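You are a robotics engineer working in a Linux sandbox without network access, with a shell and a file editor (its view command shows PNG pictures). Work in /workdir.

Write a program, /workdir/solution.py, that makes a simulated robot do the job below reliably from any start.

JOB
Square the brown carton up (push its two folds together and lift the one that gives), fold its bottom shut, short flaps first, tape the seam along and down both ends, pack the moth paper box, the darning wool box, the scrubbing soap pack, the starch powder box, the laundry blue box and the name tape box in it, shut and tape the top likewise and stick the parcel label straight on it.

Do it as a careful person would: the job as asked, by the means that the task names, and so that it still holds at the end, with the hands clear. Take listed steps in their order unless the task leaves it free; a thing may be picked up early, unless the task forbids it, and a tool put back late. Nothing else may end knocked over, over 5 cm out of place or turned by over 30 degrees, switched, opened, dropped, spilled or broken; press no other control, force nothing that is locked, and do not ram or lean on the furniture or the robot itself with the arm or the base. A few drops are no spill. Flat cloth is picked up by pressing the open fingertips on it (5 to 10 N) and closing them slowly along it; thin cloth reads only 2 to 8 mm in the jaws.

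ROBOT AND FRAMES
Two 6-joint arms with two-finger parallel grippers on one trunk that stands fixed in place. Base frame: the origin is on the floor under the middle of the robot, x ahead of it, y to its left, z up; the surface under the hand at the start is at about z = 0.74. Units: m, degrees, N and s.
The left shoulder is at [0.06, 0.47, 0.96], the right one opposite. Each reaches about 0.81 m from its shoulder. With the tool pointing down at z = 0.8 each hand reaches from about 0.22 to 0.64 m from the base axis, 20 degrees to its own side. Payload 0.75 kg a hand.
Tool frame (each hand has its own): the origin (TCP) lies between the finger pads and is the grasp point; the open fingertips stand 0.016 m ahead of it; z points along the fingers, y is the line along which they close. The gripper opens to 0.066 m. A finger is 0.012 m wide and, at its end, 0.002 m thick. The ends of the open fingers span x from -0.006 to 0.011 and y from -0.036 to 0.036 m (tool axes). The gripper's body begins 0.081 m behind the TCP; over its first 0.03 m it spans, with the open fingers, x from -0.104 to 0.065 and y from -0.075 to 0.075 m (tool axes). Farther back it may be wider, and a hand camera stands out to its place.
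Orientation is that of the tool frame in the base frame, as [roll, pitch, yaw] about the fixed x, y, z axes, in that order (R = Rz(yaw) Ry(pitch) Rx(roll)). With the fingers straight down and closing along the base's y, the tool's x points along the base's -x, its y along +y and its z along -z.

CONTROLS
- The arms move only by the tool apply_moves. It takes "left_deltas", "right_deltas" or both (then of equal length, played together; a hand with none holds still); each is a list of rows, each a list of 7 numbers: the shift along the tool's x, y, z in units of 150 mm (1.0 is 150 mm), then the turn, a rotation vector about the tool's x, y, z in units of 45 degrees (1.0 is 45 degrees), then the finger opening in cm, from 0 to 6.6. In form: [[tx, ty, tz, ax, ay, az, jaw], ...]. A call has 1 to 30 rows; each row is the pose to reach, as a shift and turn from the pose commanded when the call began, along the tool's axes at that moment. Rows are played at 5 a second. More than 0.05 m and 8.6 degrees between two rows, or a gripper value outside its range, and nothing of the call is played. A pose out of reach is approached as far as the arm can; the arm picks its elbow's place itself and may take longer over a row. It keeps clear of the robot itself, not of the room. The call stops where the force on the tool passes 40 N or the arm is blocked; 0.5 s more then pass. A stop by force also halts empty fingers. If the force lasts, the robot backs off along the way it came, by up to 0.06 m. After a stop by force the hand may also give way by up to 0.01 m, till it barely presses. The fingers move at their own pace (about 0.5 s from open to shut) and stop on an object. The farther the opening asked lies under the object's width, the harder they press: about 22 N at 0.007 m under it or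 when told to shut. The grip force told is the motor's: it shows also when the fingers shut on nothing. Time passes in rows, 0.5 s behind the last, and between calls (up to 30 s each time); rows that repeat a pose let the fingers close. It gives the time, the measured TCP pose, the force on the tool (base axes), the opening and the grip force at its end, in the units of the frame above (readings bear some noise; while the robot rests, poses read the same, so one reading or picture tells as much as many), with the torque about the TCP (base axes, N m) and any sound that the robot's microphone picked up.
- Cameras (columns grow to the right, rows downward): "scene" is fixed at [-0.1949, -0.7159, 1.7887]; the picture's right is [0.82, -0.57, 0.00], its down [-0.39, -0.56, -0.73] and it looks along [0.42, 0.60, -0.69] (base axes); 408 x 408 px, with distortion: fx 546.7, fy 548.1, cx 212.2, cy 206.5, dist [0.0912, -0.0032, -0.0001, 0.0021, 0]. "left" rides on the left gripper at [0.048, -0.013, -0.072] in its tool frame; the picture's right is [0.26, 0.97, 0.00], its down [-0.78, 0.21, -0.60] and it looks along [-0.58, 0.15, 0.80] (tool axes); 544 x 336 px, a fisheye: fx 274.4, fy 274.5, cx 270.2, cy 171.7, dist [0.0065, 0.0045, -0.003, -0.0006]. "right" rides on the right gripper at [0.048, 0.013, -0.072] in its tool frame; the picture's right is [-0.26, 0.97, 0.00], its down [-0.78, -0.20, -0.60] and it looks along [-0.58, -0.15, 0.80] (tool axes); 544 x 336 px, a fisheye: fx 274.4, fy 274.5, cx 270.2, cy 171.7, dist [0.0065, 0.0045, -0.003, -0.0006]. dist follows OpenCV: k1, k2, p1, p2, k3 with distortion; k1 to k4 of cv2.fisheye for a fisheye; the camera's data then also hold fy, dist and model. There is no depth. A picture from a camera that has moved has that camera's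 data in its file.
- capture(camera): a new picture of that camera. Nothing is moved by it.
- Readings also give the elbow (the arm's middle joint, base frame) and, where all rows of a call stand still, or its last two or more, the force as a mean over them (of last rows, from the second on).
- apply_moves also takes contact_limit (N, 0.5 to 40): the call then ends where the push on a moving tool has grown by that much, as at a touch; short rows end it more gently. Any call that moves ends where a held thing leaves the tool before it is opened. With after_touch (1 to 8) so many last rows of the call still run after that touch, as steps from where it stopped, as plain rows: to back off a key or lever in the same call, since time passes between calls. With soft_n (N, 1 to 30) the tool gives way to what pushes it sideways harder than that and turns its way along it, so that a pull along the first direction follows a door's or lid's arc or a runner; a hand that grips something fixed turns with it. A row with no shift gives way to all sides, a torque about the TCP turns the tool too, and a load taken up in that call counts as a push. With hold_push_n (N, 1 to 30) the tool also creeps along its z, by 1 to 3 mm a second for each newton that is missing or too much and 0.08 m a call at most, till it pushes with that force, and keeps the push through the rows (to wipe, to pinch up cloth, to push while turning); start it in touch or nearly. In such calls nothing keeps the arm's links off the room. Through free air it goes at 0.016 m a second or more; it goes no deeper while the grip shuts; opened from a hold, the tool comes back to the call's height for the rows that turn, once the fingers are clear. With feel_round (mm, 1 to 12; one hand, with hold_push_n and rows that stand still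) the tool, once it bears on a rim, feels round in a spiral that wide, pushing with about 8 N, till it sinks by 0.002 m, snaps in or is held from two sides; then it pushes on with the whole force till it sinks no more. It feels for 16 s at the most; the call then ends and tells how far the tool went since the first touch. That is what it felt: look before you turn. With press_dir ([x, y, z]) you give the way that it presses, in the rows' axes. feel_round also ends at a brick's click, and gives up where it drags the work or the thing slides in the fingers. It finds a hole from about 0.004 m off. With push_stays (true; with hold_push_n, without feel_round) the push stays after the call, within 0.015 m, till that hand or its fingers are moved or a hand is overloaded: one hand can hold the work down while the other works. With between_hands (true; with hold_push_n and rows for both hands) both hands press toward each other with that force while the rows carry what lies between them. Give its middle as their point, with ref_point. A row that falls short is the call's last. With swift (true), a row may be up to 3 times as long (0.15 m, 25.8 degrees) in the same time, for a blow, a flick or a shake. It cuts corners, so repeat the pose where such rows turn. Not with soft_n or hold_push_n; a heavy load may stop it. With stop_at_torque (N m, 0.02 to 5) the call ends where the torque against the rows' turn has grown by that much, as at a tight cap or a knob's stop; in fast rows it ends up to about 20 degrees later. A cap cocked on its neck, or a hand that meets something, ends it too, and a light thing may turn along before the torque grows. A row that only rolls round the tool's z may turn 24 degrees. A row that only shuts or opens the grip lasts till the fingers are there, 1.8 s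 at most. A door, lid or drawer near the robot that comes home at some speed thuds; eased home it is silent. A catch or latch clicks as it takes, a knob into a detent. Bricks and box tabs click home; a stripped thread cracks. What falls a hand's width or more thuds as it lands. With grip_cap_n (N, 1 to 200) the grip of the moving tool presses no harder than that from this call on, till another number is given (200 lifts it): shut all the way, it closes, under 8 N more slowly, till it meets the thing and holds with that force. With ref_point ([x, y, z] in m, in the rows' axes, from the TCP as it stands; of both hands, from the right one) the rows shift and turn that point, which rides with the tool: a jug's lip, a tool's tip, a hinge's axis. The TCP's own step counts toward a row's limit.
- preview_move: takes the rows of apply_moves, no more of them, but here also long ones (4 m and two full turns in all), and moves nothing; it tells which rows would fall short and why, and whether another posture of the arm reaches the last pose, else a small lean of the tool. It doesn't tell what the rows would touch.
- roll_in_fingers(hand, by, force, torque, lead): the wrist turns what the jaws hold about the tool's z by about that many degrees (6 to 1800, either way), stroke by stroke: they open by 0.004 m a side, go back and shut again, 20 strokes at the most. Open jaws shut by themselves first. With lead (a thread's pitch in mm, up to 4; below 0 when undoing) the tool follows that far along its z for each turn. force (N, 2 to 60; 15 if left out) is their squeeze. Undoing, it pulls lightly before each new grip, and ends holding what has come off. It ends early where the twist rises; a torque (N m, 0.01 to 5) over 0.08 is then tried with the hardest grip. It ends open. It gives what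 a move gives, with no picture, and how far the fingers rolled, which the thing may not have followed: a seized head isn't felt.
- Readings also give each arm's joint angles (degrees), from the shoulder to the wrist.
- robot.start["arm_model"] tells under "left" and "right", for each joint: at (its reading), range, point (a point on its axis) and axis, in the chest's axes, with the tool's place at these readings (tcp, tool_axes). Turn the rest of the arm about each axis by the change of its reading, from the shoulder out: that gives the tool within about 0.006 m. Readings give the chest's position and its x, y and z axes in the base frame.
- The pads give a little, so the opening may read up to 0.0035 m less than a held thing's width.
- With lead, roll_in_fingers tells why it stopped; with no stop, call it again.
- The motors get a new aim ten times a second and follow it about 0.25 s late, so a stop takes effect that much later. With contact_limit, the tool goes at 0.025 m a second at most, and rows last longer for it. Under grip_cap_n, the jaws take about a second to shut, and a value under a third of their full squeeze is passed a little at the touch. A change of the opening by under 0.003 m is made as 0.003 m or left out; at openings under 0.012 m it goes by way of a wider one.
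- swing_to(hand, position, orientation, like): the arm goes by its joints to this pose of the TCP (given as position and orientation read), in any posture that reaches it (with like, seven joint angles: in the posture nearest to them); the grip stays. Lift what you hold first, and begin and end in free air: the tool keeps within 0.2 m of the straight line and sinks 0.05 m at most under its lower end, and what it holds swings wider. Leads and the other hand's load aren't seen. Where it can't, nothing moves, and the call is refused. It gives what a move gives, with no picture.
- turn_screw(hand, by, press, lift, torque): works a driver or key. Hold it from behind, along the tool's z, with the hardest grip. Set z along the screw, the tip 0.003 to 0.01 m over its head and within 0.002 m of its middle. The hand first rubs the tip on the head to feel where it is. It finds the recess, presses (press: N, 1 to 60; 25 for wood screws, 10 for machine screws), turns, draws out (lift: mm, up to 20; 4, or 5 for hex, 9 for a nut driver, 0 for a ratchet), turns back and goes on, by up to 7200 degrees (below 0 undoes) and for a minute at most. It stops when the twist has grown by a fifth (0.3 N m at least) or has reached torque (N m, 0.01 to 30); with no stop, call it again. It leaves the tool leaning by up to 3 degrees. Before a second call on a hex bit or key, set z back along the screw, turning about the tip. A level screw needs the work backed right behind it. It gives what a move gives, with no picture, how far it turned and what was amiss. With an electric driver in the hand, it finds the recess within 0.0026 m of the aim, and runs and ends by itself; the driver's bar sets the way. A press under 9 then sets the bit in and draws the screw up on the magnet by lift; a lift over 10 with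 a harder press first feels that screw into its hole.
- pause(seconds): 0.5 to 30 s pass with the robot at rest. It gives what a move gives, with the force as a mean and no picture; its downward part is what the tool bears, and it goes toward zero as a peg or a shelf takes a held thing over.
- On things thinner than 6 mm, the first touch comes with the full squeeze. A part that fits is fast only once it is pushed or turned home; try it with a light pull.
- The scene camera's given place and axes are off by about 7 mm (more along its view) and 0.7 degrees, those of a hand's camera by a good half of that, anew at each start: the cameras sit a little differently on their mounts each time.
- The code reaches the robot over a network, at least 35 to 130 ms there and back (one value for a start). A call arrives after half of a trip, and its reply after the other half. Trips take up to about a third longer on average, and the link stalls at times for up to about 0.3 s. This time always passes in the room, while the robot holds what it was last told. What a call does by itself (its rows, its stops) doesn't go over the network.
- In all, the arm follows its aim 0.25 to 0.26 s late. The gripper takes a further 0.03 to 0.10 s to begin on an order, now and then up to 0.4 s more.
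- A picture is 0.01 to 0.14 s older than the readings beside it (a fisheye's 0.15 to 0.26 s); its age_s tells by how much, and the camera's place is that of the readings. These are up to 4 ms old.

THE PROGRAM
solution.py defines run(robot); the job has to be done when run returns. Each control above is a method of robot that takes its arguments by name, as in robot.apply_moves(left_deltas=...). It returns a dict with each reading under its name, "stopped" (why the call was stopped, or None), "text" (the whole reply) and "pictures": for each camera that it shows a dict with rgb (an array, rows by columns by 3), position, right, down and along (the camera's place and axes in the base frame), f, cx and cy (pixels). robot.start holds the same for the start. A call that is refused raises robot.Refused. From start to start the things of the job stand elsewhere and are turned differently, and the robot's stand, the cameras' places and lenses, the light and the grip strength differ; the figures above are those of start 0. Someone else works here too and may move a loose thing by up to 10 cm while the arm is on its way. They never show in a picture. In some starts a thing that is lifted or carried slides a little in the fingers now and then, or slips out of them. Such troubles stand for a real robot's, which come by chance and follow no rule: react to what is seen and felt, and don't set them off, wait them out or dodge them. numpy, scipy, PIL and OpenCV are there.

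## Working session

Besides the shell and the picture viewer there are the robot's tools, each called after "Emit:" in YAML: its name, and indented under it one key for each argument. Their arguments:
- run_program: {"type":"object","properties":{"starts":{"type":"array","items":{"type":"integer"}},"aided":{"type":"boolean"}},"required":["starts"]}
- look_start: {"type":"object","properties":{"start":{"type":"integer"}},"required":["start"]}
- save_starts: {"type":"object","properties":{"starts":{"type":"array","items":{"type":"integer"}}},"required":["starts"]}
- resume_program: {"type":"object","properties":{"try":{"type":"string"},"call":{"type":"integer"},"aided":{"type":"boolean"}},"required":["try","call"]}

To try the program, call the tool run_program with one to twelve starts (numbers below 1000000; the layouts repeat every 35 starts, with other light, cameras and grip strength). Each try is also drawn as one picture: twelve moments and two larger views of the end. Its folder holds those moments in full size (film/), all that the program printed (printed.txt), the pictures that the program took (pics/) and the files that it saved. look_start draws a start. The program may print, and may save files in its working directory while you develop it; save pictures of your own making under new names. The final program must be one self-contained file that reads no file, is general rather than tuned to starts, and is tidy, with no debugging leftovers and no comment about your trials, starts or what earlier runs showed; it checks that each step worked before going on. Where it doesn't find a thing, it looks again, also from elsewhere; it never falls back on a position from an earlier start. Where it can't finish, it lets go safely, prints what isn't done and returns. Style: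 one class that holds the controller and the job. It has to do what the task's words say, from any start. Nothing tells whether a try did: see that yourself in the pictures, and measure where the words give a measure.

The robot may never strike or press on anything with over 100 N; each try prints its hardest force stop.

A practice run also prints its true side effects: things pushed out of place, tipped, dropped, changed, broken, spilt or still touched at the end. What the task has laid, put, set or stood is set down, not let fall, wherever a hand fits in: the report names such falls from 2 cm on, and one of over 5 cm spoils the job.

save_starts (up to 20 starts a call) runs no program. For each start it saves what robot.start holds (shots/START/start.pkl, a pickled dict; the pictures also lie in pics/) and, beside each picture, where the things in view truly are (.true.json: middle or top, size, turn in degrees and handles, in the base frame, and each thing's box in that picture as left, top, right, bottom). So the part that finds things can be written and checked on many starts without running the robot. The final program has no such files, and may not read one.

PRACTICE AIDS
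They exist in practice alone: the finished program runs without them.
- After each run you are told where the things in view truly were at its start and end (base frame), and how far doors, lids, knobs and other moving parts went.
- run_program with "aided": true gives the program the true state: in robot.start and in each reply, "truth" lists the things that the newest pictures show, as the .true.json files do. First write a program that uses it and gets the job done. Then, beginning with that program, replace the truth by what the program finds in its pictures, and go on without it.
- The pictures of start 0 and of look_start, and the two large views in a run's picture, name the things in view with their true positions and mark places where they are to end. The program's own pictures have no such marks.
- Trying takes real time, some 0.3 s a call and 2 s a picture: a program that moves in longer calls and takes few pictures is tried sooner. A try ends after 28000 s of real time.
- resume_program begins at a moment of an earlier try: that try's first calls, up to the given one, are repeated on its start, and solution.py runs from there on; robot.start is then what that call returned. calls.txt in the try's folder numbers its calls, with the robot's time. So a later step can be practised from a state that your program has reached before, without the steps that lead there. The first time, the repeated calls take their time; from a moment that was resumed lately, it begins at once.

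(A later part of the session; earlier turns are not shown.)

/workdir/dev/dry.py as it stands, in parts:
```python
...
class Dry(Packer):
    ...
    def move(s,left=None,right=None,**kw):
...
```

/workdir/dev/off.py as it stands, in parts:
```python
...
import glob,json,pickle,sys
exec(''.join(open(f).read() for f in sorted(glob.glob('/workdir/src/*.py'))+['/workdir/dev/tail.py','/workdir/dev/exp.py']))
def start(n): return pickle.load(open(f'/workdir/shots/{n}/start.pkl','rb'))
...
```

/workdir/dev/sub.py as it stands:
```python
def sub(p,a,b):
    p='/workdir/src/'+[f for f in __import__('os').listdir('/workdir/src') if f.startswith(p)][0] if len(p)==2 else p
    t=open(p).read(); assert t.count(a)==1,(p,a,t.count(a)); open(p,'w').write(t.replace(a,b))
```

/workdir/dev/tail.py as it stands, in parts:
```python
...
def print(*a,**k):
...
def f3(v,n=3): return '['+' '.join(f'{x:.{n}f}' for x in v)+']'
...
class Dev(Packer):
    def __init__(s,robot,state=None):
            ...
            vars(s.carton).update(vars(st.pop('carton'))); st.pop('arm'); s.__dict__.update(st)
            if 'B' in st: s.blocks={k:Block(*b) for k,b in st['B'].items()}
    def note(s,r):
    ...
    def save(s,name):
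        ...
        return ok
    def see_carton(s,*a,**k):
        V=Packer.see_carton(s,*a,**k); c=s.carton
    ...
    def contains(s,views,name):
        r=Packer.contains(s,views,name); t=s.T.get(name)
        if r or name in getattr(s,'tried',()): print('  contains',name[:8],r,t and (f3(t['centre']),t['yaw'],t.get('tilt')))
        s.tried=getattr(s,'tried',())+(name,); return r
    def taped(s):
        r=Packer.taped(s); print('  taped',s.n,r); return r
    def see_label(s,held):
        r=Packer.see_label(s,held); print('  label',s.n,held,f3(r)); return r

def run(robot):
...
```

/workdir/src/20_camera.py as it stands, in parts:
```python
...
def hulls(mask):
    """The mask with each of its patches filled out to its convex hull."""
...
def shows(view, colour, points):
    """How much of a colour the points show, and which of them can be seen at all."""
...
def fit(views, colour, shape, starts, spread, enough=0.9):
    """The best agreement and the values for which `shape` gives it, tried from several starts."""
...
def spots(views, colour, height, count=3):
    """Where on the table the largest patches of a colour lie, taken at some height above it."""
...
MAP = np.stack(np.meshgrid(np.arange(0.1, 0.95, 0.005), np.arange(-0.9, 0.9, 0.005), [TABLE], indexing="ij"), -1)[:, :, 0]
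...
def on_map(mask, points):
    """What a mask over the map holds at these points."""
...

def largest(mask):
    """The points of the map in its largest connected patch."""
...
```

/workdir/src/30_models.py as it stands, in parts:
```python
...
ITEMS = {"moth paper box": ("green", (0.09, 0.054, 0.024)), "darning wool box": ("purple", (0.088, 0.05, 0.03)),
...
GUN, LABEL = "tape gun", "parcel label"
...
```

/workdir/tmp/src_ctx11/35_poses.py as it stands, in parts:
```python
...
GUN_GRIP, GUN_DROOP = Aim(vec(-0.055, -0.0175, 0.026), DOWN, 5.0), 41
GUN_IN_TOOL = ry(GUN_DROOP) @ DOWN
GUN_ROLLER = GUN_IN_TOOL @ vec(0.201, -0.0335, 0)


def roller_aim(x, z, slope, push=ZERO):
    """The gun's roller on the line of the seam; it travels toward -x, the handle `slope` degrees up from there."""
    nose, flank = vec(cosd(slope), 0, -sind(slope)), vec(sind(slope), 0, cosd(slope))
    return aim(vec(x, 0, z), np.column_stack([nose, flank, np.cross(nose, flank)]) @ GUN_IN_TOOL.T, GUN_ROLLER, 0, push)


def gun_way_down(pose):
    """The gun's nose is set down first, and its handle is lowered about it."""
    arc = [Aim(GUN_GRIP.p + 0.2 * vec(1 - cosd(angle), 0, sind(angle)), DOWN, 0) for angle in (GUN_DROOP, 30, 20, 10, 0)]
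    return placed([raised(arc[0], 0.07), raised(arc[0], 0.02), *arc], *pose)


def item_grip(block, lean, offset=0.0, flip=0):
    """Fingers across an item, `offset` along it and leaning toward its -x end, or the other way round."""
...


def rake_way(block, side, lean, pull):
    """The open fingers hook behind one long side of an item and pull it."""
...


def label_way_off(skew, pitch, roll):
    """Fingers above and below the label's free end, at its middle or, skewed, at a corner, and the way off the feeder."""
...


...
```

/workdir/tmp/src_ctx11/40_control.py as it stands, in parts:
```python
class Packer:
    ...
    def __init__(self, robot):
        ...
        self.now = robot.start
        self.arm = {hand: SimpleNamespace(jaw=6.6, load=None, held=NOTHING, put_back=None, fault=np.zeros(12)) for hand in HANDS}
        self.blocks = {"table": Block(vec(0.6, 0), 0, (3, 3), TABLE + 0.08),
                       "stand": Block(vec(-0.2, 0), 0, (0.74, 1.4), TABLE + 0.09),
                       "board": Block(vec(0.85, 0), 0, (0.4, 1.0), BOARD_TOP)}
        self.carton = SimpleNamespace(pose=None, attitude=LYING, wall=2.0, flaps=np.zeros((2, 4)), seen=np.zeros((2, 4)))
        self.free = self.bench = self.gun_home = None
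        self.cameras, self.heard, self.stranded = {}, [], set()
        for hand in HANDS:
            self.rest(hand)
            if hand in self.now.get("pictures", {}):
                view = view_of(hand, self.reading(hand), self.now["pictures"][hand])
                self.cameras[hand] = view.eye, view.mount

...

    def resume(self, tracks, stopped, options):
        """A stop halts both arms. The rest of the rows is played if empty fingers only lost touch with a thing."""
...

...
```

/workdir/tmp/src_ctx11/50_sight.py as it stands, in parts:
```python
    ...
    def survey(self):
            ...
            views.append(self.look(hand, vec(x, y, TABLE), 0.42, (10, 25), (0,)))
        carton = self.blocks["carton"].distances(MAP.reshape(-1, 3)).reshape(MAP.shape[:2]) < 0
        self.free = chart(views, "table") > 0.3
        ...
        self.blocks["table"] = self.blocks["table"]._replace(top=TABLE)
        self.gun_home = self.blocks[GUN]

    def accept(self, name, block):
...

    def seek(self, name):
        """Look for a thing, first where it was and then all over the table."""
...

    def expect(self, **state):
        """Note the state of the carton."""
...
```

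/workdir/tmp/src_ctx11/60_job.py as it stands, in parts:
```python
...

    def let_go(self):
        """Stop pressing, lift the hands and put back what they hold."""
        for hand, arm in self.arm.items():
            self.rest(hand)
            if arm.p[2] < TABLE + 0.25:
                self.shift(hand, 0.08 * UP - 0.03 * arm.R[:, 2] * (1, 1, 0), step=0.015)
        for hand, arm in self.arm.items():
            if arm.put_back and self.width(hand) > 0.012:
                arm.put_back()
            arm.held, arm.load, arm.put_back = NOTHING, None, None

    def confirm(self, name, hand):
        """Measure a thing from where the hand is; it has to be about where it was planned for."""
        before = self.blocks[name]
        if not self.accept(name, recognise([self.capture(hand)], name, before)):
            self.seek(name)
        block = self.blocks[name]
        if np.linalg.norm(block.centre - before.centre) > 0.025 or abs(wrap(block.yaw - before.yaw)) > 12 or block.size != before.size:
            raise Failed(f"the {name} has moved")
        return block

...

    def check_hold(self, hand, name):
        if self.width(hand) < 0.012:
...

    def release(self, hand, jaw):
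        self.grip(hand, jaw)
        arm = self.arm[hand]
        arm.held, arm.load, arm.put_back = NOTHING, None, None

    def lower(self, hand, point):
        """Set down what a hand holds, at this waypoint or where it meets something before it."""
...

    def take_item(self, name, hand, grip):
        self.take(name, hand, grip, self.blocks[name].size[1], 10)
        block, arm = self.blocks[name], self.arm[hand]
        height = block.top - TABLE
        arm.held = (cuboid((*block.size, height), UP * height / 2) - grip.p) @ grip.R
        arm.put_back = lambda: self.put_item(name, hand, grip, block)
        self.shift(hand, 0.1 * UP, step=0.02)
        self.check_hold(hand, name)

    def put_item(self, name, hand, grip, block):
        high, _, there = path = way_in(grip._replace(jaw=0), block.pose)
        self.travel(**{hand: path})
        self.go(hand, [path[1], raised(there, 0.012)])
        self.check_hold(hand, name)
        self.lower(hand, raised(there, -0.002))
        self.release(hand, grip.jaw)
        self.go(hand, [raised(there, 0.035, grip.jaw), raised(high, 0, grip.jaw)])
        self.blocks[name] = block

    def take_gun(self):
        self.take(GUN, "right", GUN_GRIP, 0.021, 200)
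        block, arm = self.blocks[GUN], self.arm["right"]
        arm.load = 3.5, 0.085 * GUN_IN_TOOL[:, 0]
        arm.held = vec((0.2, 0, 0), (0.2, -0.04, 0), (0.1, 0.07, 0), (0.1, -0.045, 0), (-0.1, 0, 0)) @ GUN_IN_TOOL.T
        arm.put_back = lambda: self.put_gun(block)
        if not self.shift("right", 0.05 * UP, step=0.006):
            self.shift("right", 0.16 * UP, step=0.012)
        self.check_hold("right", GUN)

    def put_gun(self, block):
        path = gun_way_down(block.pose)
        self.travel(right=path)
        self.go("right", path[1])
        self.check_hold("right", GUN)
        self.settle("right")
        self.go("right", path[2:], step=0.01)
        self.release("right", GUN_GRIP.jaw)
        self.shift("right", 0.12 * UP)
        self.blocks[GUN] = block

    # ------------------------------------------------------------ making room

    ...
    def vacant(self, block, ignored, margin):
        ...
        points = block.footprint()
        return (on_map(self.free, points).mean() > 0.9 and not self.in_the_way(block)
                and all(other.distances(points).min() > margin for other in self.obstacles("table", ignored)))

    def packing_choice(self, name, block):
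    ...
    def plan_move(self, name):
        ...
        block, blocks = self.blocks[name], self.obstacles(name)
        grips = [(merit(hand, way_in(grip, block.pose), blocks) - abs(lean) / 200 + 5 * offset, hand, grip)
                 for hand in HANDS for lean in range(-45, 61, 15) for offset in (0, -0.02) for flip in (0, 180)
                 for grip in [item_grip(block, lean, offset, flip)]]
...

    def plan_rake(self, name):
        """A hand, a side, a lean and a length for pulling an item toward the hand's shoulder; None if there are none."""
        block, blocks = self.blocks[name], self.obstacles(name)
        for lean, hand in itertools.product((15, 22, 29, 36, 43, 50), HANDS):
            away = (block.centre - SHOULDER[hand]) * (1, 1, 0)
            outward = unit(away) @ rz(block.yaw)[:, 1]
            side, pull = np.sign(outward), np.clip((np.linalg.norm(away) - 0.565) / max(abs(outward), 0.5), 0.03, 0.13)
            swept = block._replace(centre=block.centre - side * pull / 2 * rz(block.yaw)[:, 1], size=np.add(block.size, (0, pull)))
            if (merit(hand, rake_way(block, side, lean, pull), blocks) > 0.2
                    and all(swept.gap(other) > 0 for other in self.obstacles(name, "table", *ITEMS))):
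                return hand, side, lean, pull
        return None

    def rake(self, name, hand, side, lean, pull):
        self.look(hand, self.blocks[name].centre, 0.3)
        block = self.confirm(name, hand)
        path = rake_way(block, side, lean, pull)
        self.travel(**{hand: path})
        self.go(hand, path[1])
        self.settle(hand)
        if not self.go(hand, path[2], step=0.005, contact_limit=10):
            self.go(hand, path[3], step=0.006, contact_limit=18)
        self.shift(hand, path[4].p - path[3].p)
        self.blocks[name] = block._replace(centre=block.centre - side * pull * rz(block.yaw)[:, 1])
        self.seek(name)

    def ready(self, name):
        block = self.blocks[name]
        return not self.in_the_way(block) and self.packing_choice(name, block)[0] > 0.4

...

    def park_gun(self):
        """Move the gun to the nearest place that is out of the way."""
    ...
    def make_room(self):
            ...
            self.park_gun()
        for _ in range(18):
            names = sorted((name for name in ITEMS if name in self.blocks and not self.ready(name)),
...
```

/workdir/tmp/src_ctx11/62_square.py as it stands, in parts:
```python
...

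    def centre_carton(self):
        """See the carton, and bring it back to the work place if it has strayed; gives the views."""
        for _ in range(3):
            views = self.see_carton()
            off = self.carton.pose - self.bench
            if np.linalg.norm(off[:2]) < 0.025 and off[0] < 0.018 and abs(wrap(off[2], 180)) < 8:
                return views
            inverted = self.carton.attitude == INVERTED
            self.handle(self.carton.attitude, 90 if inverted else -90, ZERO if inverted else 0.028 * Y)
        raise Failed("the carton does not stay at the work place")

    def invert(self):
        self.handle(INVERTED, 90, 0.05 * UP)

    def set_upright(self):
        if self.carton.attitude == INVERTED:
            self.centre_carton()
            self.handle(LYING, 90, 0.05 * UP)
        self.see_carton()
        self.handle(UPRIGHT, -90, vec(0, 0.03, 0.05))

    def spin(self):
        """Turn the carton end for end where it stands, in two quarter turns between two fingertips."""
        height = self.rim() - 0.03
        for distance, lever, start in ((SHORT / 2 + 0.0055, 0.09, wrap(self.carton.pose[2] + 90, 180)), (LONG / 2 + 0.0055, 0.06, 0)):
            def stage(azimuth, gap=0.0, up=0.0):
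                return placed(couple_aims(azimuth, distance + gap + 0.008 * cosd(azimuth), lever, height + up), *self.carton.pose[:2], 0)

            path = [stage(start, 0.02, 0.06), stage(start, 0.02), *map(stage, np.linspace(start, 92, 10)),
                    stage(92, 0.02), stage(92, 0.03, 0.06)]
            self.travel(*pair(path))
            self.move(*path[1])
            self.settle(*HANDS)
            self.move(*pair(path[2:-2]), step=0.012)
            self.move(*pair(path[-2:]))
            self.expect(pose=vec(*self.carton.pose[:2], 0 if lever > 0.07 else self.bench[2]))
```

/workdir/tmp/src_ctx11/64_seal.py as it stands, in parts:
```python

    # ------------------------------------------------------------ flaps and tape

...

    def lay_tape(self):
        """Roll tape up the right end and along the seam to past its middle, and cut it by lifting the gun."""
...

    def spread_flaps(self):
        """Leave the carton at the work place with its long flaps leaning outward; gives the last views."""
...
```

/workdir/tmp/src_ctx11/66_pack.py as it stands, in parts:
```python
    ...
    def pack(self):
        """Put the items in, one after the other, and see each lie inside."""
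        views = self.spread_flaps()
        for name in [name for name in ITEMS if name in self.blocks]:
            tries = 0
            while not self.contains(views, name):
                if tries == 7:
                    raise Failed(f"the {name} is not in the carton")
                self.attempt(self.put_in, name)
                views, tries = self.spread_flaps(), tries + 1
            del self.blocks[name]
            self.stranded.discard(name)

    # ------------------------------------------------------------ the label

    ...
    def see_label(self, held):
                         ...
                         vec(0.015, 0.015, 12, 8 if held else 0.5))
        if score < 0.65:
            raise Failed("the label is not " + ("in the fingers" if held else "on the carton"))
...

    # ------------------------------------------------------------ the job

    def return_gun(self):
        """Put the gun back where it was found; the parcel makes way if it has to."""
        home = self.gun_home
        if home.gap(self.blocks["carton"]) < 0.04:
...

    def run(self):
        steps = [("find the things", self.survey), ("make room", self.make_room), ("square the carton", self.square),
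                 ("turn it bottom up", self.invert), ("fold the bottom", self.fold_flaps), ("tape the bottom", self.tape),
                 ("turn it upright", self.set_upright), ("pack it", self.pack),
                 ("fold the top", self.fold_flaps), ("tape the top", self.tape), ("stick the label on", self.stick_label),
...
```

```bash
cd /workdir; cat > tmp/e.py <<'E'
exec(open('/workdir/dev/sub.py').read())
import re,os
def between(p,a,b,new):
    p='/workdir/src/'+[f for f in os.listdir('/workdir/src') if f.startswith(p)][0]; t=open(p).read(); i=t.index(a); j=t.index(b,i) if b else len(t); open(p,'w').write(t[:i]+new+t[j:])
open('/workdir/dev/sub.py','a').write('''
def between(p,a,b,new):
    p='/workdir/src/'+[f for f in __import__('os').listdir('/workdir/src') if f.startswith(p)][0]; t=open(p).read(); i=t.index(a); j=t.index(b,i) if b else len(t); open(p,'w').write(t[:i]+new+t[j:])
''')
# ---- poses
between('35','GUN_IN_TOOL =','def gun_way_down','''GUN_IN_TOOL = ry(GUN_DROOP) @ DOWN
GUN_ROLLER = vec(0.146, -0.051, 0.026)


def in_fingers(points, seat):
    """Points of the held gun in the tool frame; `seat` is how far it has swung and slid along and across."""
    return (points - GUN_GRIP.p + (seat[1], 0, seat[2])) @ (ry(seat[0]) @ GUN_IN_TOOL).T


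def roller_aim(point, slope, seat, push=ZERO):
    """The gun's roller at a point; it travels toward -x, the handle `slope` degrees up from there."""
    nose, flank = vec(cosd(slope), 0, -sind(slope)), vec(sind(slope), 0, cosd(slope))
    return aim(point, np.column_stack([nose, flank, np.cross(nose, flank)]) @ GUN_IN_TOOL.T, in_fingers(GUN_ROLLER, seat), 0, push)


''')
sub('35','def item_grip','''def gun_way_up(end, along, lean, flip):
    """The way to a grip near the free end of the gun's handle, and on till the gun hangs from it."""
    R, level = rz(heading(along)) @ ry(-lean) @ DOWN @ rz(flip), unit(along * (1, 1, 0))
    point = np.maximum(end + 0.02 * along + 0.003 * UP, (-1, -1, TABLE + 0.023))
    return [Aim(point + ahead * level + up * UP, R, jaw)
            for ahead, up, jaw in ((0, 0.11, 6), (0, 0.04, 6), (0, 0, 6), (0.05, 0.17, 0), (0.18, 0.33, 0))]


def gun_way_over(flip, pose):
    """The hanging gun's nose is set down, and is dragged a little while the handle is lowered."""
    arc = [Aim(vec(0.19 - 0.325 * cosd(angle), -0.0175, 0.287 * sind(angle) + 0.026 * cosd(angle)), ry(-30) @ DOWN @ rz(flip), 0)
           for angle in (82, 70, 55, 40, 25, 12, 0)]
    return placed([raised(arc[0], 0.05), *arc], *pose)


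def item_grip''')
between('35','def rake_way','def label_way_off','''def rake_way(block, hand, face, lean, hook, pull):
    """The shut fingertips hook behind one face of an item, or else press on its top, and pull it."""
    out, top = rz(block.yaw + face) @ X, vec(*block.centre[:2], block.top)
    behind = hook * (block.size[face % 180 > 0] / 2 + 0.008 + 0.009 * np.tan(np.radians(lean + 13)))
    bearing = rz(heading(top - SHOULDER[hand]))
    return [aim(top + along * out + up * UP, bearing @ leaning(lean - less) @ rz(180), TIP, 0) for along, up, less in (
        (0, 0.08, 0), (behind, 0.02, 0), (behind, -0.009 * hook, 0),
        (behind - 0.008 - pull, -0.009 * hook, 200 * pull), (behind - pull, 0.07, 200 * pull))]


''')
# ---- control
sub('40','load=None, held=NOTHING, put_back=None, fault','load=None, held=NOTHING, thing=None, put_back=None, fault')
sub('40','for hand in HANDS}\n        self.blocks','\n                    for hand in HANDS}\n        self.blocks')
sub('40','fault=np.zeros(12)) \n','fault=np.zeros(12))\n')
sub('40','self.free = self.bench = self.gun_home = None','self.free = self.bench = self.gun_home = self.gun_place = None')
sub('40','''        for hand in HANDS:
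            self.rest(hand)
        for hand, goal in goals.items():''','''        for hand in HANDS:
            self.rest(hand)
            self.check_hold(hand)
        for hand, goal in goals.items():''')
sub('40','''    def resume(self''','''    def check_hold(self, hand):
        if self.arm[hand].thing and self.width(hand) < 0.012:
            raise Failed(f"the {self.arm[hand].thing} slipped out")

    def resume(self''')
# ---- sight
sub('50','''        self.gun_home = self.blocks[GUN]
''','''        self.gun_home = self.gun_place = self.blocks[GUN]
        self.free |= hulls(self.free) & np.any([under(self.blocks[name], 0.03) for name in (GUN, *ITEMS)], axis=0)
''')
sub('50','''carton = self.blocks["carton"].distances(MAP.reshape(-1, 3)).reshape(MAP.shape[:2]) < 0''','''carton = under(self.blocks["carton"])''')
sub('20','def largest(mask)','''def under(block, margin=0.0):
    """The cells of the map that a block covers."""
    return block.distances(MAP.reshape(-1, 3)).reshape(MAP.shape[:2]) < margin


def largest(mask)''')
between('50','    def seek(self','    def expect','''    def search(self, name):
        """Views in which a thing may show: first of where it was, then of all the table."""
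        known = self.blocks.get(name)
        near = known.centre if known else vec(0.45, 0.4 if name in ITEMS else -0.4, TABLE)
        others = [vec(x, y, TABLE) for x in (0.38, 0.58) for y in (-0.55, -0.33, -0.11, 0.11, 0.33, 0.55)]
        for index, target in enumerate([near, near] + sorted(others, key=lambda other: np.linalg.norm(other - near))):
            yield self.look(HANDS[int(target[1] < 0)], target, rolls=range(index % 2 * 90, 360, 180))

    def seek(self, name):
        if not any(self.accept(name, recognise([view], name, self.blocks.get(name))) for view in self.search(name)):
            raise Failed(f"the {name} was not found")

    def seek_gun(self):
        """Find the gun; gives None if it lies on its plate, else the free end and the direction of its handle."""
        for view in self.search(GUN):
            if self.accept(GUN, recognise([view], GUN, self.blocks[GUN])):
                return None
            handle, views = find_handle([view]), []
            for turned in (-50, 50, 0):
                if handle and handle[0][1] < 0.15:
                    views.append(self.look("right", handle[0] + 0.08 * handle[1], 0.36, (20, 35), (turned, turned / 2)))
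                    handle = find_handle(views)
            if views and self.accept(GUN, recognise(views, GUN)):
                return None
            if views and handle:
                self.blocks[GUN] = Block(handle[0] + 0.15 * handle[1], heading(handle[1]), GUN_SIZE[:2], handle[0][2] + 0.08)
                return handle
        raise Failed("the tape gun was not found")

    def see_seat(self):
        """How far the held gun has swung and slid in the fingers, as the left camera sees it."""
        p, R = self.pose("right")
        for turned in (12, 30):
            view = self.look("left", p + R @ in_fingers(ZERO, ZERO), 0.33, (45, 60), (turned,))
            score, seat = fit([view], "gun", lambda seat: [p + in_fingers(corners, seat) @ R.T for corners in GUN_SHAPE],
                              [vec(0, 0.005, 0), vec(8, 0.025, 0), vec(-10, 0, 0), vec(0, 0.05, 0)], vec(8, 0.015, 0.005), 0.85)
            if score > 0.7:
                return seat - (0, np.clip(seat[1], -0.01, 0.01), 0)
        return ZERO

''')
# ---- job
between('60','    def let_go','    def confirm','''    def let_go(self):
        """Stop pressing, lift the hands and put back what they hold; what they have lost is looked for below them."""
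        for hand, arm in self.arm.items():
            self.rest(hand)
            if arm.thing and self.width(hand) < 0.012:
                self.blocks[arm.thing] = self.blocks[arm.thing]._replace(centre=vec(*arm.p[:2], TABLE))
            if not arm.thing or self.width(hand) < 0.012:
                self.hold(hand)
        for hand, arm in self.arm.items():
            if arm.p[2] < TABLE + 0.25:
                self.shift(hand, 0.08 * UP - 0.03 * arm.R[:, 2] * (1, 1, 0), step=0.015)
        for arm in self.arm.values():
            if arm.thing:
                arm.put_back()

    def hold(self, hand, thing=None, points=NOTHING, put_back=None, load=None):
        """Note what a hand holds: its points in the tool frame, how to put it back, and its weight with its middle."""
        vars(self.arm[hand]).update(thing=thing, held=points, put_back=put_back, load=load)

''')
between('60','    def check_hold','    def lower','''    def release(self, hand, jaw):
        self.hold(hand)
        self.grip(hand, jaw)

''')
between('60','    def take_item','    # ------------------------------------------------------------ making room','''    def take_item(self, name, hand, grip):
        self.take(name, hand, grip, self.blocks[name].size[1], 10)
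        block = self.blocks[name]
        corners = resting(cuboid((*block.size, block.top - TABLE)))
        self.hold(hand, name, (corners - grip.p) @ grip.R, partial(self.put_item, name, hand, grip, block))
        self.shift(hand, 0.1 * UP, step=0.02)
        self.check_hold(hand)

    def put_item(self, name, hand, grip, block):
        high, _, there = path = way_in(grip._replace(jaw=0), block.pose)
        self.travel(**{hand: path})
        self.go(hand, [path[1], raised(there, 0.012)])
        self.check_hold(hand)
        self.lower(hand, raised(there, -0.002))
        self.release(hand, grip.jaw)
        self.blocks[name] = block
        self.go(hand, [raised(there, 0.035, grip.jaw), raised(high, 0, grip.jaw)])

    def take_gun(self):
        self.take(GUN, "right", GUN_GRIP, HANDLE_SIZE[1] + 0.001, 200)
        outline = vec((0.2, 0, 0), (0.2, -0.04, 0), (0.1, 0.07, 0), (0.1, -0.045, 0), (-0.1, 0, 0)) @ GUN_IN_TOOL.T
        self.hold("right", GUN, outline, self.put_gun, (3.5, 0.085 * GUN_IN_TOOL[:, 0]))
        if not self.shift("right", 0.05 * UP, step=0.006):
            self.shift("right", 0.16 * UP, step=0.012)
        self.check_hold("right")

    def put_gun(self):
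        path = gun_way_down(self.gun_place.pose)
        self.travel(right=path)
        self.go("right", path[1])
        self.check_hold("right")
        self.settle("right")
        self.go("right", path[2:], step=0.01)
        self.release("right", GUN_GRIP.jaw)
        self.blocks[GUN] = self.gun_place
        self.shift("right", 0.12 * UP)

    def carry_gun(self):
        self.take_gun()
        self.put_gun()

    def right_gun(self, end, along, over):
        """Lift the fallen gun by the end of its handle till it hangs, and lay it down on this or its other side."""
        blocks = self.obstacles(GUN)
        easy, lean, flip = max((merit("right", gun_way_up(end, along, lean, flip)[:3], blocks) - abs(lean) / 100, lean, flip)
                               for lean in range(-45, 46, 15) for flip in (0, 180))
        if easy < -0.9:
            raise Failed("the tape gun is out of reach")
        up, down = gun_way_up(end, along, lean, flip), partial(gun_way_over, flip + 180 * over)
        place = self.plan_gun_place(down, (0.06, 0.035, 0.01))
        self.withdraw("left")
        self.travel(right=up[:3])
        self.go("right", up[1])
        self.settle("right")
        self.go("right", up[2], step=0.005, contact_limit=10)
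        self.grip("right", 0, 8, grip_cap_n=200)
        if not 0.014 < self.width("right") < 0.04:
            self.grip("right", 6)
            raise Failed("the handle of the tape gun was not gripped")
        self.hold("right", GUN, cuboid((0.08, 0.12, 0.18), 0.19 * UP), partial(self.lay_gun, down(place.pose), place), (3.5, 0.1 * UP))
        self.go("right", up[3:], step=0.012)
        self.arm["right"].put_back()

    def lay_gun(self, path, place):
        """Lay the hanging gun down; if it comes down on its edge, it is rolled so that it tips over."""
        self.travel(right=path)
        self.go("right", path[1:-1], step=0.012)
        self.check_hold("right")
        R = turn(rz(place.yaw) @ X, 45 * (self.width("right") > 0.026)) @ path[-1].R
        self.go("right", Aim(R=R))
        self.lower("right", path[-1]._replace(R=R))
        self.release("right", 6)
        self.blocks[GUN] = place
        self.shift("right", -0.1 * R[:, 2], step=0.015)

    def stow_gun(self):
        """Bring the gun to its place, wherever and however it lies."""
        for _ in range(9):
            handle = self.seek_gun()
            gun, place = self.blocks[GUN], self.gun_place
            if handle:
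                self.attempt(self.right_gun, *handle, True)
            elif np.linalg.norm(gun.centre - place.centre) < 0.028 and abs(wrap(gun.yaw - place.yaw)) < 14:
                return
            elif merit("right", way_in(GUN_GRIP, gun.pose), self.obstacles(GUN)) > -0.5:
                self.attempt(self.carry_gun)
            else:
                end = set_down([GUN_SHAPE[0][:4].mean(axis=0)], *gun.pose)[0]
                self.attempt(self.right_gun, end, rz(gun.yaw) @ X, False)
        raise Failed("the tape gun does not stay in its place")

''')
sub('60','''        grips = [(merit(hand, way_in(grip, block.pose), blocks) - abs(lean) / 200 + 5 * offset, hand, grip)
                 for hand in HANDS for lean in range(-45, 61, 15) for offset in (0, -0.02) for flip in (0, 180)''','''        grips = [(merit(hand, way_in(grip, block.pose), blocks) - abs(lean) / 200 + 5 * offset, hand, grip)
                 for hand in HANDS for lean in range(-48, 65, 8) for offset in (0, -0.022) for flip in (0, 180)''')
between('60','    def plan_rake','    def ready','''    def plan_rake(self, name):
        """A hand and how it pulls an item toward its shoulder; None if there is no way to."""
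        block, blocks = self.blocks[name], self.obstacles(name)
        for hook, pull, hand, face in itertools.product((1, 0), (0.09, 0.06, 0.035), HANDS, (0, 90, 180, 270)):
            out, away = rz(block.yaw + face) @ X, (block.centre - SHOULDER[hand]) * (1, 1, 0)
            lane = [block._replace(centre=block.centre - share * pull * out) for share in (0.5, 1)]
            if (out @ unit(away) > 0.5 and np.linalg.norm(away - pull * out) > 0.52
                    and all(part.gap(other) > 0 for part in lane for other in self.obstacles(name, "table"))):
                for lean in range(20, 51, 6) if hook else (40, 46):
                    if merit(hand, rake_way(block, hand, face, lean, hook, pull), blocks) > 0.2:
                        return hand, face, lean, hook, pull
        return None

    def rake(self, name, hand, *how):
        self.withdraw(OTHER[hand])
        self.look(hand, self.blocks[name].centre, 0.32)
        block = self.confirm(name, hand)
        path = rake_way(block, hand, *how)
        self.travel(**{hand: path})
        self.go(hand, path[1])
        self.settle(hand)
        on_top = self.go(hand, path[2], step=0.005, contact_limit=8) or not how[2]
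        self.go(hand, Aim(push=-7 * UP * bool(on_top)))
        self.go(hand, Aim(self.arm[hand].p + path[3].p - path[2].p, path[3].R), step=0.006)
        self.go(hand, path[4]._replace(push=ZERO))
        self.blocks[name] = block._replace(centre=block.centre - how[3] * rz(block.yaw + how[0]) @ X)
        self.seek(name)

''')
between('60','    def park_gun','        for _ in range(18)','''    def plan_gun_place(self, way_down, margins):
        """The free place nearest to the gun's home that this way down leads to."""
        home, blocks = self.gun_home, self.obstacles(GUN)
        options = [home._replace(centre=vec(x, y, TABLE), yaw=yaw) for x in np.arange(0.3, 0.7, 0.03)
                   for y in np.arange(-0.75, -0.2, 0.03) for yaw in range(-135, 136, 15)]
        options.sort(key=lambda there: np.linalg.norm(there.centre - home.centre) + abs(there.yaw - home.yaw) / 600)
        for margin, there in itertools.product(margins, options):
            if self.vacant(there, GUN, margin) and all(merit("right", way(there.pose), blocks) > 0.5 for way in (gun_way_down, way_down)):
                return there
        raise Failed("there is no room for the tape gun")

    def make_room(self):
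        """Move aside what is in the carton's way, and bring near what could not be packed from where it is."""
        if self.in_the_way(self.gun_place):
            self.gun_place = self.plan_gun_place(gun_way_down, (0.03, 0.015))
        if self.in_the_way(self.blocks[GUN]):
            self.stow_gun()
''')
sub('60','''        return (on_map(self.free, points).mean() > 0.9 and not self.in_the_way(block)
                and all(other.distances(points).min() > margin for other in self.obstacles("table", ignored)))''','''        return (on_map(self.free, points).mean() > 0.9
                and all(other.distances(points).min() > margin for other in self.obstacles("table", ignored))
                and not self.in_the_way(block))''')
E
python3 tmp/e.py; grep -n "check_hold\|put_back\|\.held\|put_gun\|roller_aim\|GUN_ROLLER" src/6[2-6]*.py
```

```text
src/64_seal.py:93:            return self.at_carton(roller_aim(x, self.rim() + CARD / 2 + z, slope, push))
src/64_seal.py:99:            self.check_hold("right", GUN)
src/64_seal.py:132:        self.put_gun(place)
src/66_pack.py:29:        self.check_hold(hand, name)
src/66_pack.py:77:        self.arm["right"].held = vec(*itertools.product((-0.04, 0.04), (-0.03 * roll,), (0.12,)))
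src/66_pack.py:147:            self.put_gun(home)
```

```bash
cd /workdir; cat > tmp/e.py <<'E'
exec(open('/workdir/dev/sub.py').read())
between('64','    def lay_tape','    def spread_flaps','''    def tape_end(self):
        """Roll tape up the right end and along the seam to past its middle, and cut it by lifting the gun."""
        seat, across = ZERO, 0

        def at(x, z, slope=105, push=ZERO):
            return self.at_carton(roller_aim(vec(x, across, self.rim() + CARD / 2 + z), slope, seat, push))

        def over():
            return [at(0.122, 0.012, push=-4 * X), at(0.122, 0.03), at(0.095, 0.03), at(0.095, 0.01, push=-5 * UP),
                    at(0.05, 0.008, 110, -5 * UP), at(-0.02, 0.008, 115, -5 * UP)]

        self.take_gun()
        self.travel(right=[at(0.17, 0.06), at(0.15, -0.048), *over()])
        seat = self.see_seat()
        if seat[1] > 0.03:
            raise Failed("the tape gun has slid in the fingers")
        self.pin()
        for across in (0.004, 0.018, -0.01, 0.032, -0.024):
            self.go("right", at(0.155, -0.05))
            self.settle("right")
            self.heard = []
            self.go("right", [at(0.14, -0.05), at(0.126, -0.05, push=-6 * X)], step=0.006)
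            self.go("right", at(0.126, -0.004, push=-6 * X), step=0.005)
            if "rip" in " ".join(self.heard):
                break
            self.go("right", at(0.155, -0.004))
        else:
            raise Failed("the tape does not take")
        self.go("right", over(), step=0.006)
        self.go("right", at(-0.02, 0.17, 115), step=0.012)
        self.go("right", at(0.2, 0.17, 110))
        self.shift("left", 0.1 * UP, push=ZERO)
        self.put_gun()

    def taped(self, hand):
        """Whether tape shows down the end of the carton on this hand's side and along that half of the seam."""
        top, pose = self.rim() + CARD / 2, self.carton.pose + (0, 0, 180 * (hand == "left"))
        wall = [(LONG / 2 + CARD, 0, top - down) for down in np.linspace(0.01, 0.035, 6)]
        seam = [(x, 0, top) for x in np.linspace(-0.005, 0.11, 16)]
        covered = [np.zeros((2, len(line)), bool) for line in (wall, seam)]
        for turned in (10, 35) if self.upper_flaps()[LONG_FLAPS].min() > 75 else ():
            view = self.look(hand, set_down([vec(0.08, 0, top)], *pose)[0], 0.3, (45, 55), (SIDE[hand] * turned, 0))
            for line, found in zip((wall, seam), covered):
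                saturation, seen = shows(view, "saturation", set_down([np.add(line, y * Y) for y in (-0.009, 0.009, -0.055, 0.055)], *pose))
                if seen[2:].any():
                    found |= seen[:2] & (saturation[:2] > np.median(saturation[2:][seen[2:]]) + 0.1)
            if min(found.mean() for found in covered) > 0.85:
                return True
        return False

    def tape(self):
        """Tape the seam with two strips that overlap in its middle, each from one end of the carton."""
        for _ in range(12):
            self.stow_gun()
            self.fold_flaps()
            if not self.taped("right"):
                self.attempt(self.tape_end)
            elif not self.taped("left"):
                self.spin()
            else:
                self.upper_flaps()[:] = 90
                return
        raise Failed("the tape is not all there")

''')
sub('66','self.check_hold(hand, name)','self.check_hold(hand)')
between('66','        views = self.spread_flaps()\n        for name','    # ------------------------------------------------------------ the label','''        self.spread_flaps()
        for name in [name for name in ITEMS if name in self.blocks]:
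            for _ in range(7):
                signs = self.attempt(self.put_in, name) + self.contains(self.spread_flaps(), name)
                if signs == 2 or signs == 1 and not self.spot(name):
                    break
            else:
                raise Failed(f"the {name} is not in the carton")
            del self.blocks[name]
            self.stranded.discard(name)

''')
sub('50','''    def seek(self, name):
        if not any(self.accept(name, recognise([view], name, self.blocks.get(name))) for view in self.search(name)):
''','''    def spot(self, name):
        """Whether a thing is found on the table."""
        return any(self.accept(name, recognise([view], name, self.blocks.get(name))) for view in self.search(name))

    def seek(self, name):
        if not self.spot(name):
''')
sub('66','''        self.arm["right"].held = vec(*itertools.product((-0.04, 0.04), (-0.03 * roll,), (0.12,)))''','''        self.hold("right", points=vec(*itertools.product((-0.04, 0.04), (-0.03 * roll,), (0.12,))))''')
between('66','        if score < 0.65:','    # ------------------------------------------------------------ the job','''        return off[:3] if score > 0.65 else None

    def dab(self, *places):
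        """Press the label on with the left hand's open fingertips, at these places along it; they stay on the last."""
        def at(x, up, force=0.0):
            return placed(aim(vec(x, 0, SHUT_HEIGHT + up), rz(180) @ leaning(30), TIP, 4.2, -force * UP), *self.label_place())

        if not self.arm["left"].push.any():
            self.travel(left=[at(places[0], 0.05)])
        for x in places:
            self.shift("left", 0.015 * UP, push=ZERO)
            self.go("left", at(x, 0.015))
            self.settle("left")
            self.go("left", [at(x, 0.002), at(x, -0.002, 7)], step=0.005)

    def lay_label(self):
        path, (x, y, yaw) = self.take_label(), self.label_place()
        self.travel(right=placed(path, x, y, yaw))
        self.settle("right")
        off = self.see_label(held=True)
        if off is not None:
            (x, y, _), yaw = vec(x, y, 0) - rz(yaw - off[2]) @ vec(*off[:2], 0), yaw - off[2]
        path = placed(path, x, y, yaw)
        self.go("right", path[0])
        self.settle("right")
        self.go("right", path[1:], step=0.006)
        self.dab(0.04, 0.003)
        self.release("right", 0.8)
        back = -unit(path[-1].R[:, 2] * (1, 1, 0))
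        self.shift("right", 0.03 * back, step=0.005)
        self.shift("right", 0.08 * back + 0.06 * UP)

    def stick_label(self):
        self.see_carton()
        if self.see_label(held=False) is None:
            self.lay_label()
        self.dab(-0.022, -0.045)
        self.shift("left", 0.08 * UP, push=ZERO)
        self.see_carton()
        off = self.see_label(held=False)
        if off is None:
            raise Failed("the label is not on the carton")
        if abs(off[2]) > 5:
            print("The label is not straight.")

''')
between('66','        home = self.gun_home','    def run(self)','''        if self.gun_home.gap(self.blocks["carton"]) < 0.04:
            self.bench = self.bench + (0, 0.08, 0)
            self.centre_carton()
        self.gun_place = self.gun_home
        self.stow_gun()

''')
sub('66','("turn it upright", self.set_upright), ','("make room", self.make_room), ("turn it upright", self.set_upright), ')
# turning the carton
between('62','    def centre_carton','    # ------------------------------------------------------------ flaps and tape' if 0 else None,'''    def centre_carton(self):
        """See the carton, and bring it back to the work place if it has strayed; gives the views."""
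        for _ in range(4):
            views = self.see_carton()
            off, attitude = self.carton.pose - self.bench, self.carton.attitude
            if np.linalg.norm(off[:2]) < 0.025 and off[0] < 0.018 and abs(wrap(off[2], 180)) < 8:
                return views
            if abs(wrap(off[2], 180)) > 45:
                self.swivel(LONG, 0.06, wrap(self.carton.pose[2], 180))
            else:
                self.handle(attitude, *((90, ZERO) if attitude == INVERTED else (-90, 0.028 * Y)))
        raise Failed("the carton does not stay at the work place")

    def turn_over(self, attitude, roll, hold):
        """Give the carton a quarter turn about its length, and see that it has made it."""
        before = self.carton.attitude
        self.handle(attitude, roll, hold)
        self.see_carton(attitudes=[before])
        if self.carton.attitude != attitude:
            raise Failed("the carton has not turned over")

    def invert(self):
        if self.carton.wall < 84:
            self.square()
        self.turn_over(INVERTED, 90, 0.05 * UP)

    def set_upright(self):
        if self.carton.attitude == INVERTED:
            self.centre_carton()
            self.turn_over(LYING, 90, 0.05 * UP)
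        self.turn_over(UPRIGHT, -90, vec(0, 0.03, 0.05))

    def swivel(self, span, lever, start):
        """Turn the carton where it stands, between two fingertips on walls `span` apart, till these face the hands."""
        def stage(azimuth, gap=0.0, up=0.0):
            distance = span / 2 + 0.0055 + gap + 0.008 * cosd(azimuth)
            return placed(couple_aims(azimuth, distance, lever, self.rim() - 0.03 + up), *self.carton.pose[:2], 0)

        path = [stage(start, 0.02, 0.06), stage(start, 0.02), *map(stage, np.linspace(start, 92, 10)),
                stage(92, 0.02), stage(92, 0.03, 0.06)]
        self.travel(*pair(path))
        self.move(*path[1])
        self.settle(*HANDS)
        self.move(*pair(path[2:-2]), step=0.012)
        self.move(*pair(path[-2:]))
        self.expect(pose=vec(*self.carton.pose[:2], self.bench[2] if span == LONG else 0))

    def spin(self):
        """Turn the carton end for end."""
        self.swivel(SHORT, 0.09, wrap(self.carton.pose[2] + 90, 180))
        self.swivel(LONG, 0.06, 0)
''')
between('50','    def see_carton',None,'''    def see_carton(self, walls=(), attitudes=()):
        """Measure the carton's place and the angles of its walls and of the flaps that are up; gives the views.

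        If it is not as expected, these other wall angles and attitudes are tried."""
        carton = self.carton
        guesses = [carton.flaps] + [carton.seen] * bool(np.abs(carton.flaps - carton.seen).max() > 15)
        for attempt in range(3):
            middle = vec(*carton.pose[:2], (TABLE + self.blocks["carton"].top) / 2)
            views = [self.look(hand, middle, 0.4 + 0.02 * attempt, (25, 40), ((0, -25, 25), (-40,), (40,))[attempt])
                     for hand in HANDS]
            poses = [carton.pose] + [(*spot, carton.pose[2] + turned) for turned in (0, -35, 35, 80)
                                     for spot in spots(views, "carton", middle[2] - TABLE, len(views))]
            starts = [(*pose, wall) for pose in poses for wall in (carton.wall, *walls)]
            for attitude in (carton.attitude, *attitudes):
                score, pose, wall, flaps = max((measure_carton(views, attitude, starts, flaps) for flaps in guesses),
                                               key=lambda option: option[0])
                if score > 0.8:
                    self.expect(pose=pose, attitude=attitude, wall=wall, flaps=flaps, seen=flaps.copy())
                    return views
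        raise Failed("the carton is not as it should be")
''')
t=open('/workdir/dev/tail.py').read()
t=t.replace("    def taped(s):\n        r=Packer.taped(s); print('  taped',s.n,r); return r","""    def taped(s,h):
        r=Packer.taped(s,h); print('  taped',s.n,h,r); return r
    def see_seat(s):
        r=Packer.see_seat(s); print('  seat',s.n,f3(r)); return r
    def seek_gun(s):
        r=Packer.seek_gun(s); t=s.T.get('red tape gun')
        if r: print('  handle',s.n,f3(r[0]+.064*r[1]),'%.0f'%heading(r[1]),t and (t.get('handles'),t['yaw'],t['tilt']))
        return r
    def tape_end(s):
        print('  tape_end',s.n); s.save(f"c{s.n}"); Packer.tape_end(s)""")
t=t.replace("held,f3(r)); return r","held,r is not None and f3(r)); return r").replace("            if 'B' in st:","            s.gun_place=s.gun_place or s.blocks.get(GUN)\n            if 'B' in st:")
t=t.replace("if r or name in getattr(s,'tried',()): print","print")
open('/workdir/dev/tail.py','w').write(t)
t=open('/workdir/dev/exp.py').read().replace('GUN_ROLLER','in_fingers(GUN_ROLLER,ZERO)'); open('/workdir/dev/exp.py','w').write(t)
E
python3 tmp/e.py; tail -12 dev/dry.py; head -c 600 src/60_job.py; tail -c 300 src/62_square.py; head -5 src/64_seal.py
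```

```text
    def see_label(s,held): s.look("left", vec(*s.label_place()[:2], TABLE + SHUT_HEIGHT + 0.06 * held), 0.28, (20, 35)); return ZERO
    def plan_label(s): r=Packer.plan_label(s); s.ev.append('L%d/%d/%d'%r); s.target=LABEL; return r
def recognise(views,name,expected=None): return expected
GUNS={int(k):v for k,v in json.load(open('/workdir/dev/guns.json')).items()}|{8:dict(centre=[.44,-.24],yaw=2),5:dict(centre=[.593,-.318],yaw=-2),19:dict(centre=[.438,-.21],yaw=15),34:dict(centre=[.474,-.397],yaw=4),12:dict(centre=[.57,-.205],yaw=-5)}
if __name__=='__main__':
    steps=sys.argv[1].split(',')
    for n in map(int,sys.argv[2:]) if len(sys.argv)>2 else range(35):
        d=Dry(n); t=time.time(); d.travel(ASIDE,ASIDE); d.w={}
        try:
            for st in steps: eval("d."+st.replace(";",",")+("" if "(" in st else "()"))
        except Failed as e: d.ev.append('FAILED '+str(e))
        print(n,'%.0fs'%(time.time()-t),*d.ev,*[f'{k}={v}' for k,v in d.w.items()])

    # ------------------------------------------------------------ taking and putting down

    def obstacles(self, *ignored):
        return [block for name, block in self.blocks.items() if name not in ignored]

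    def attempt(self, step, *arguments):
        """Do a step; after a mishap clear the hands. Tells whether it worked."""
        try:
            step(*arguments)
            return True
        except Failed as trouble:
            print(f"Mishap: {trouble}.")
            if step != self.let_go:
                self.insist(self.let_go)
            return False

    def insist(self12)
        self.move(*pair(path[-2:]))
        self.expect(pose=vec(*self.carton.pose[:2], self.bench[2] if span == LONG else 0))

    def spin(self):
        """Turn the carton end for end."""
        self.swivel(SHORT, 0.09, wrap(self.carton.pose[2] + 90, 180))
        self.swivel(LONG, 0.06, 0)

    # ------------------------------------------------------------ flaps and tape

    def rim(self):
        """The height above the table of the long flaps' creases at the end that is up."""
```

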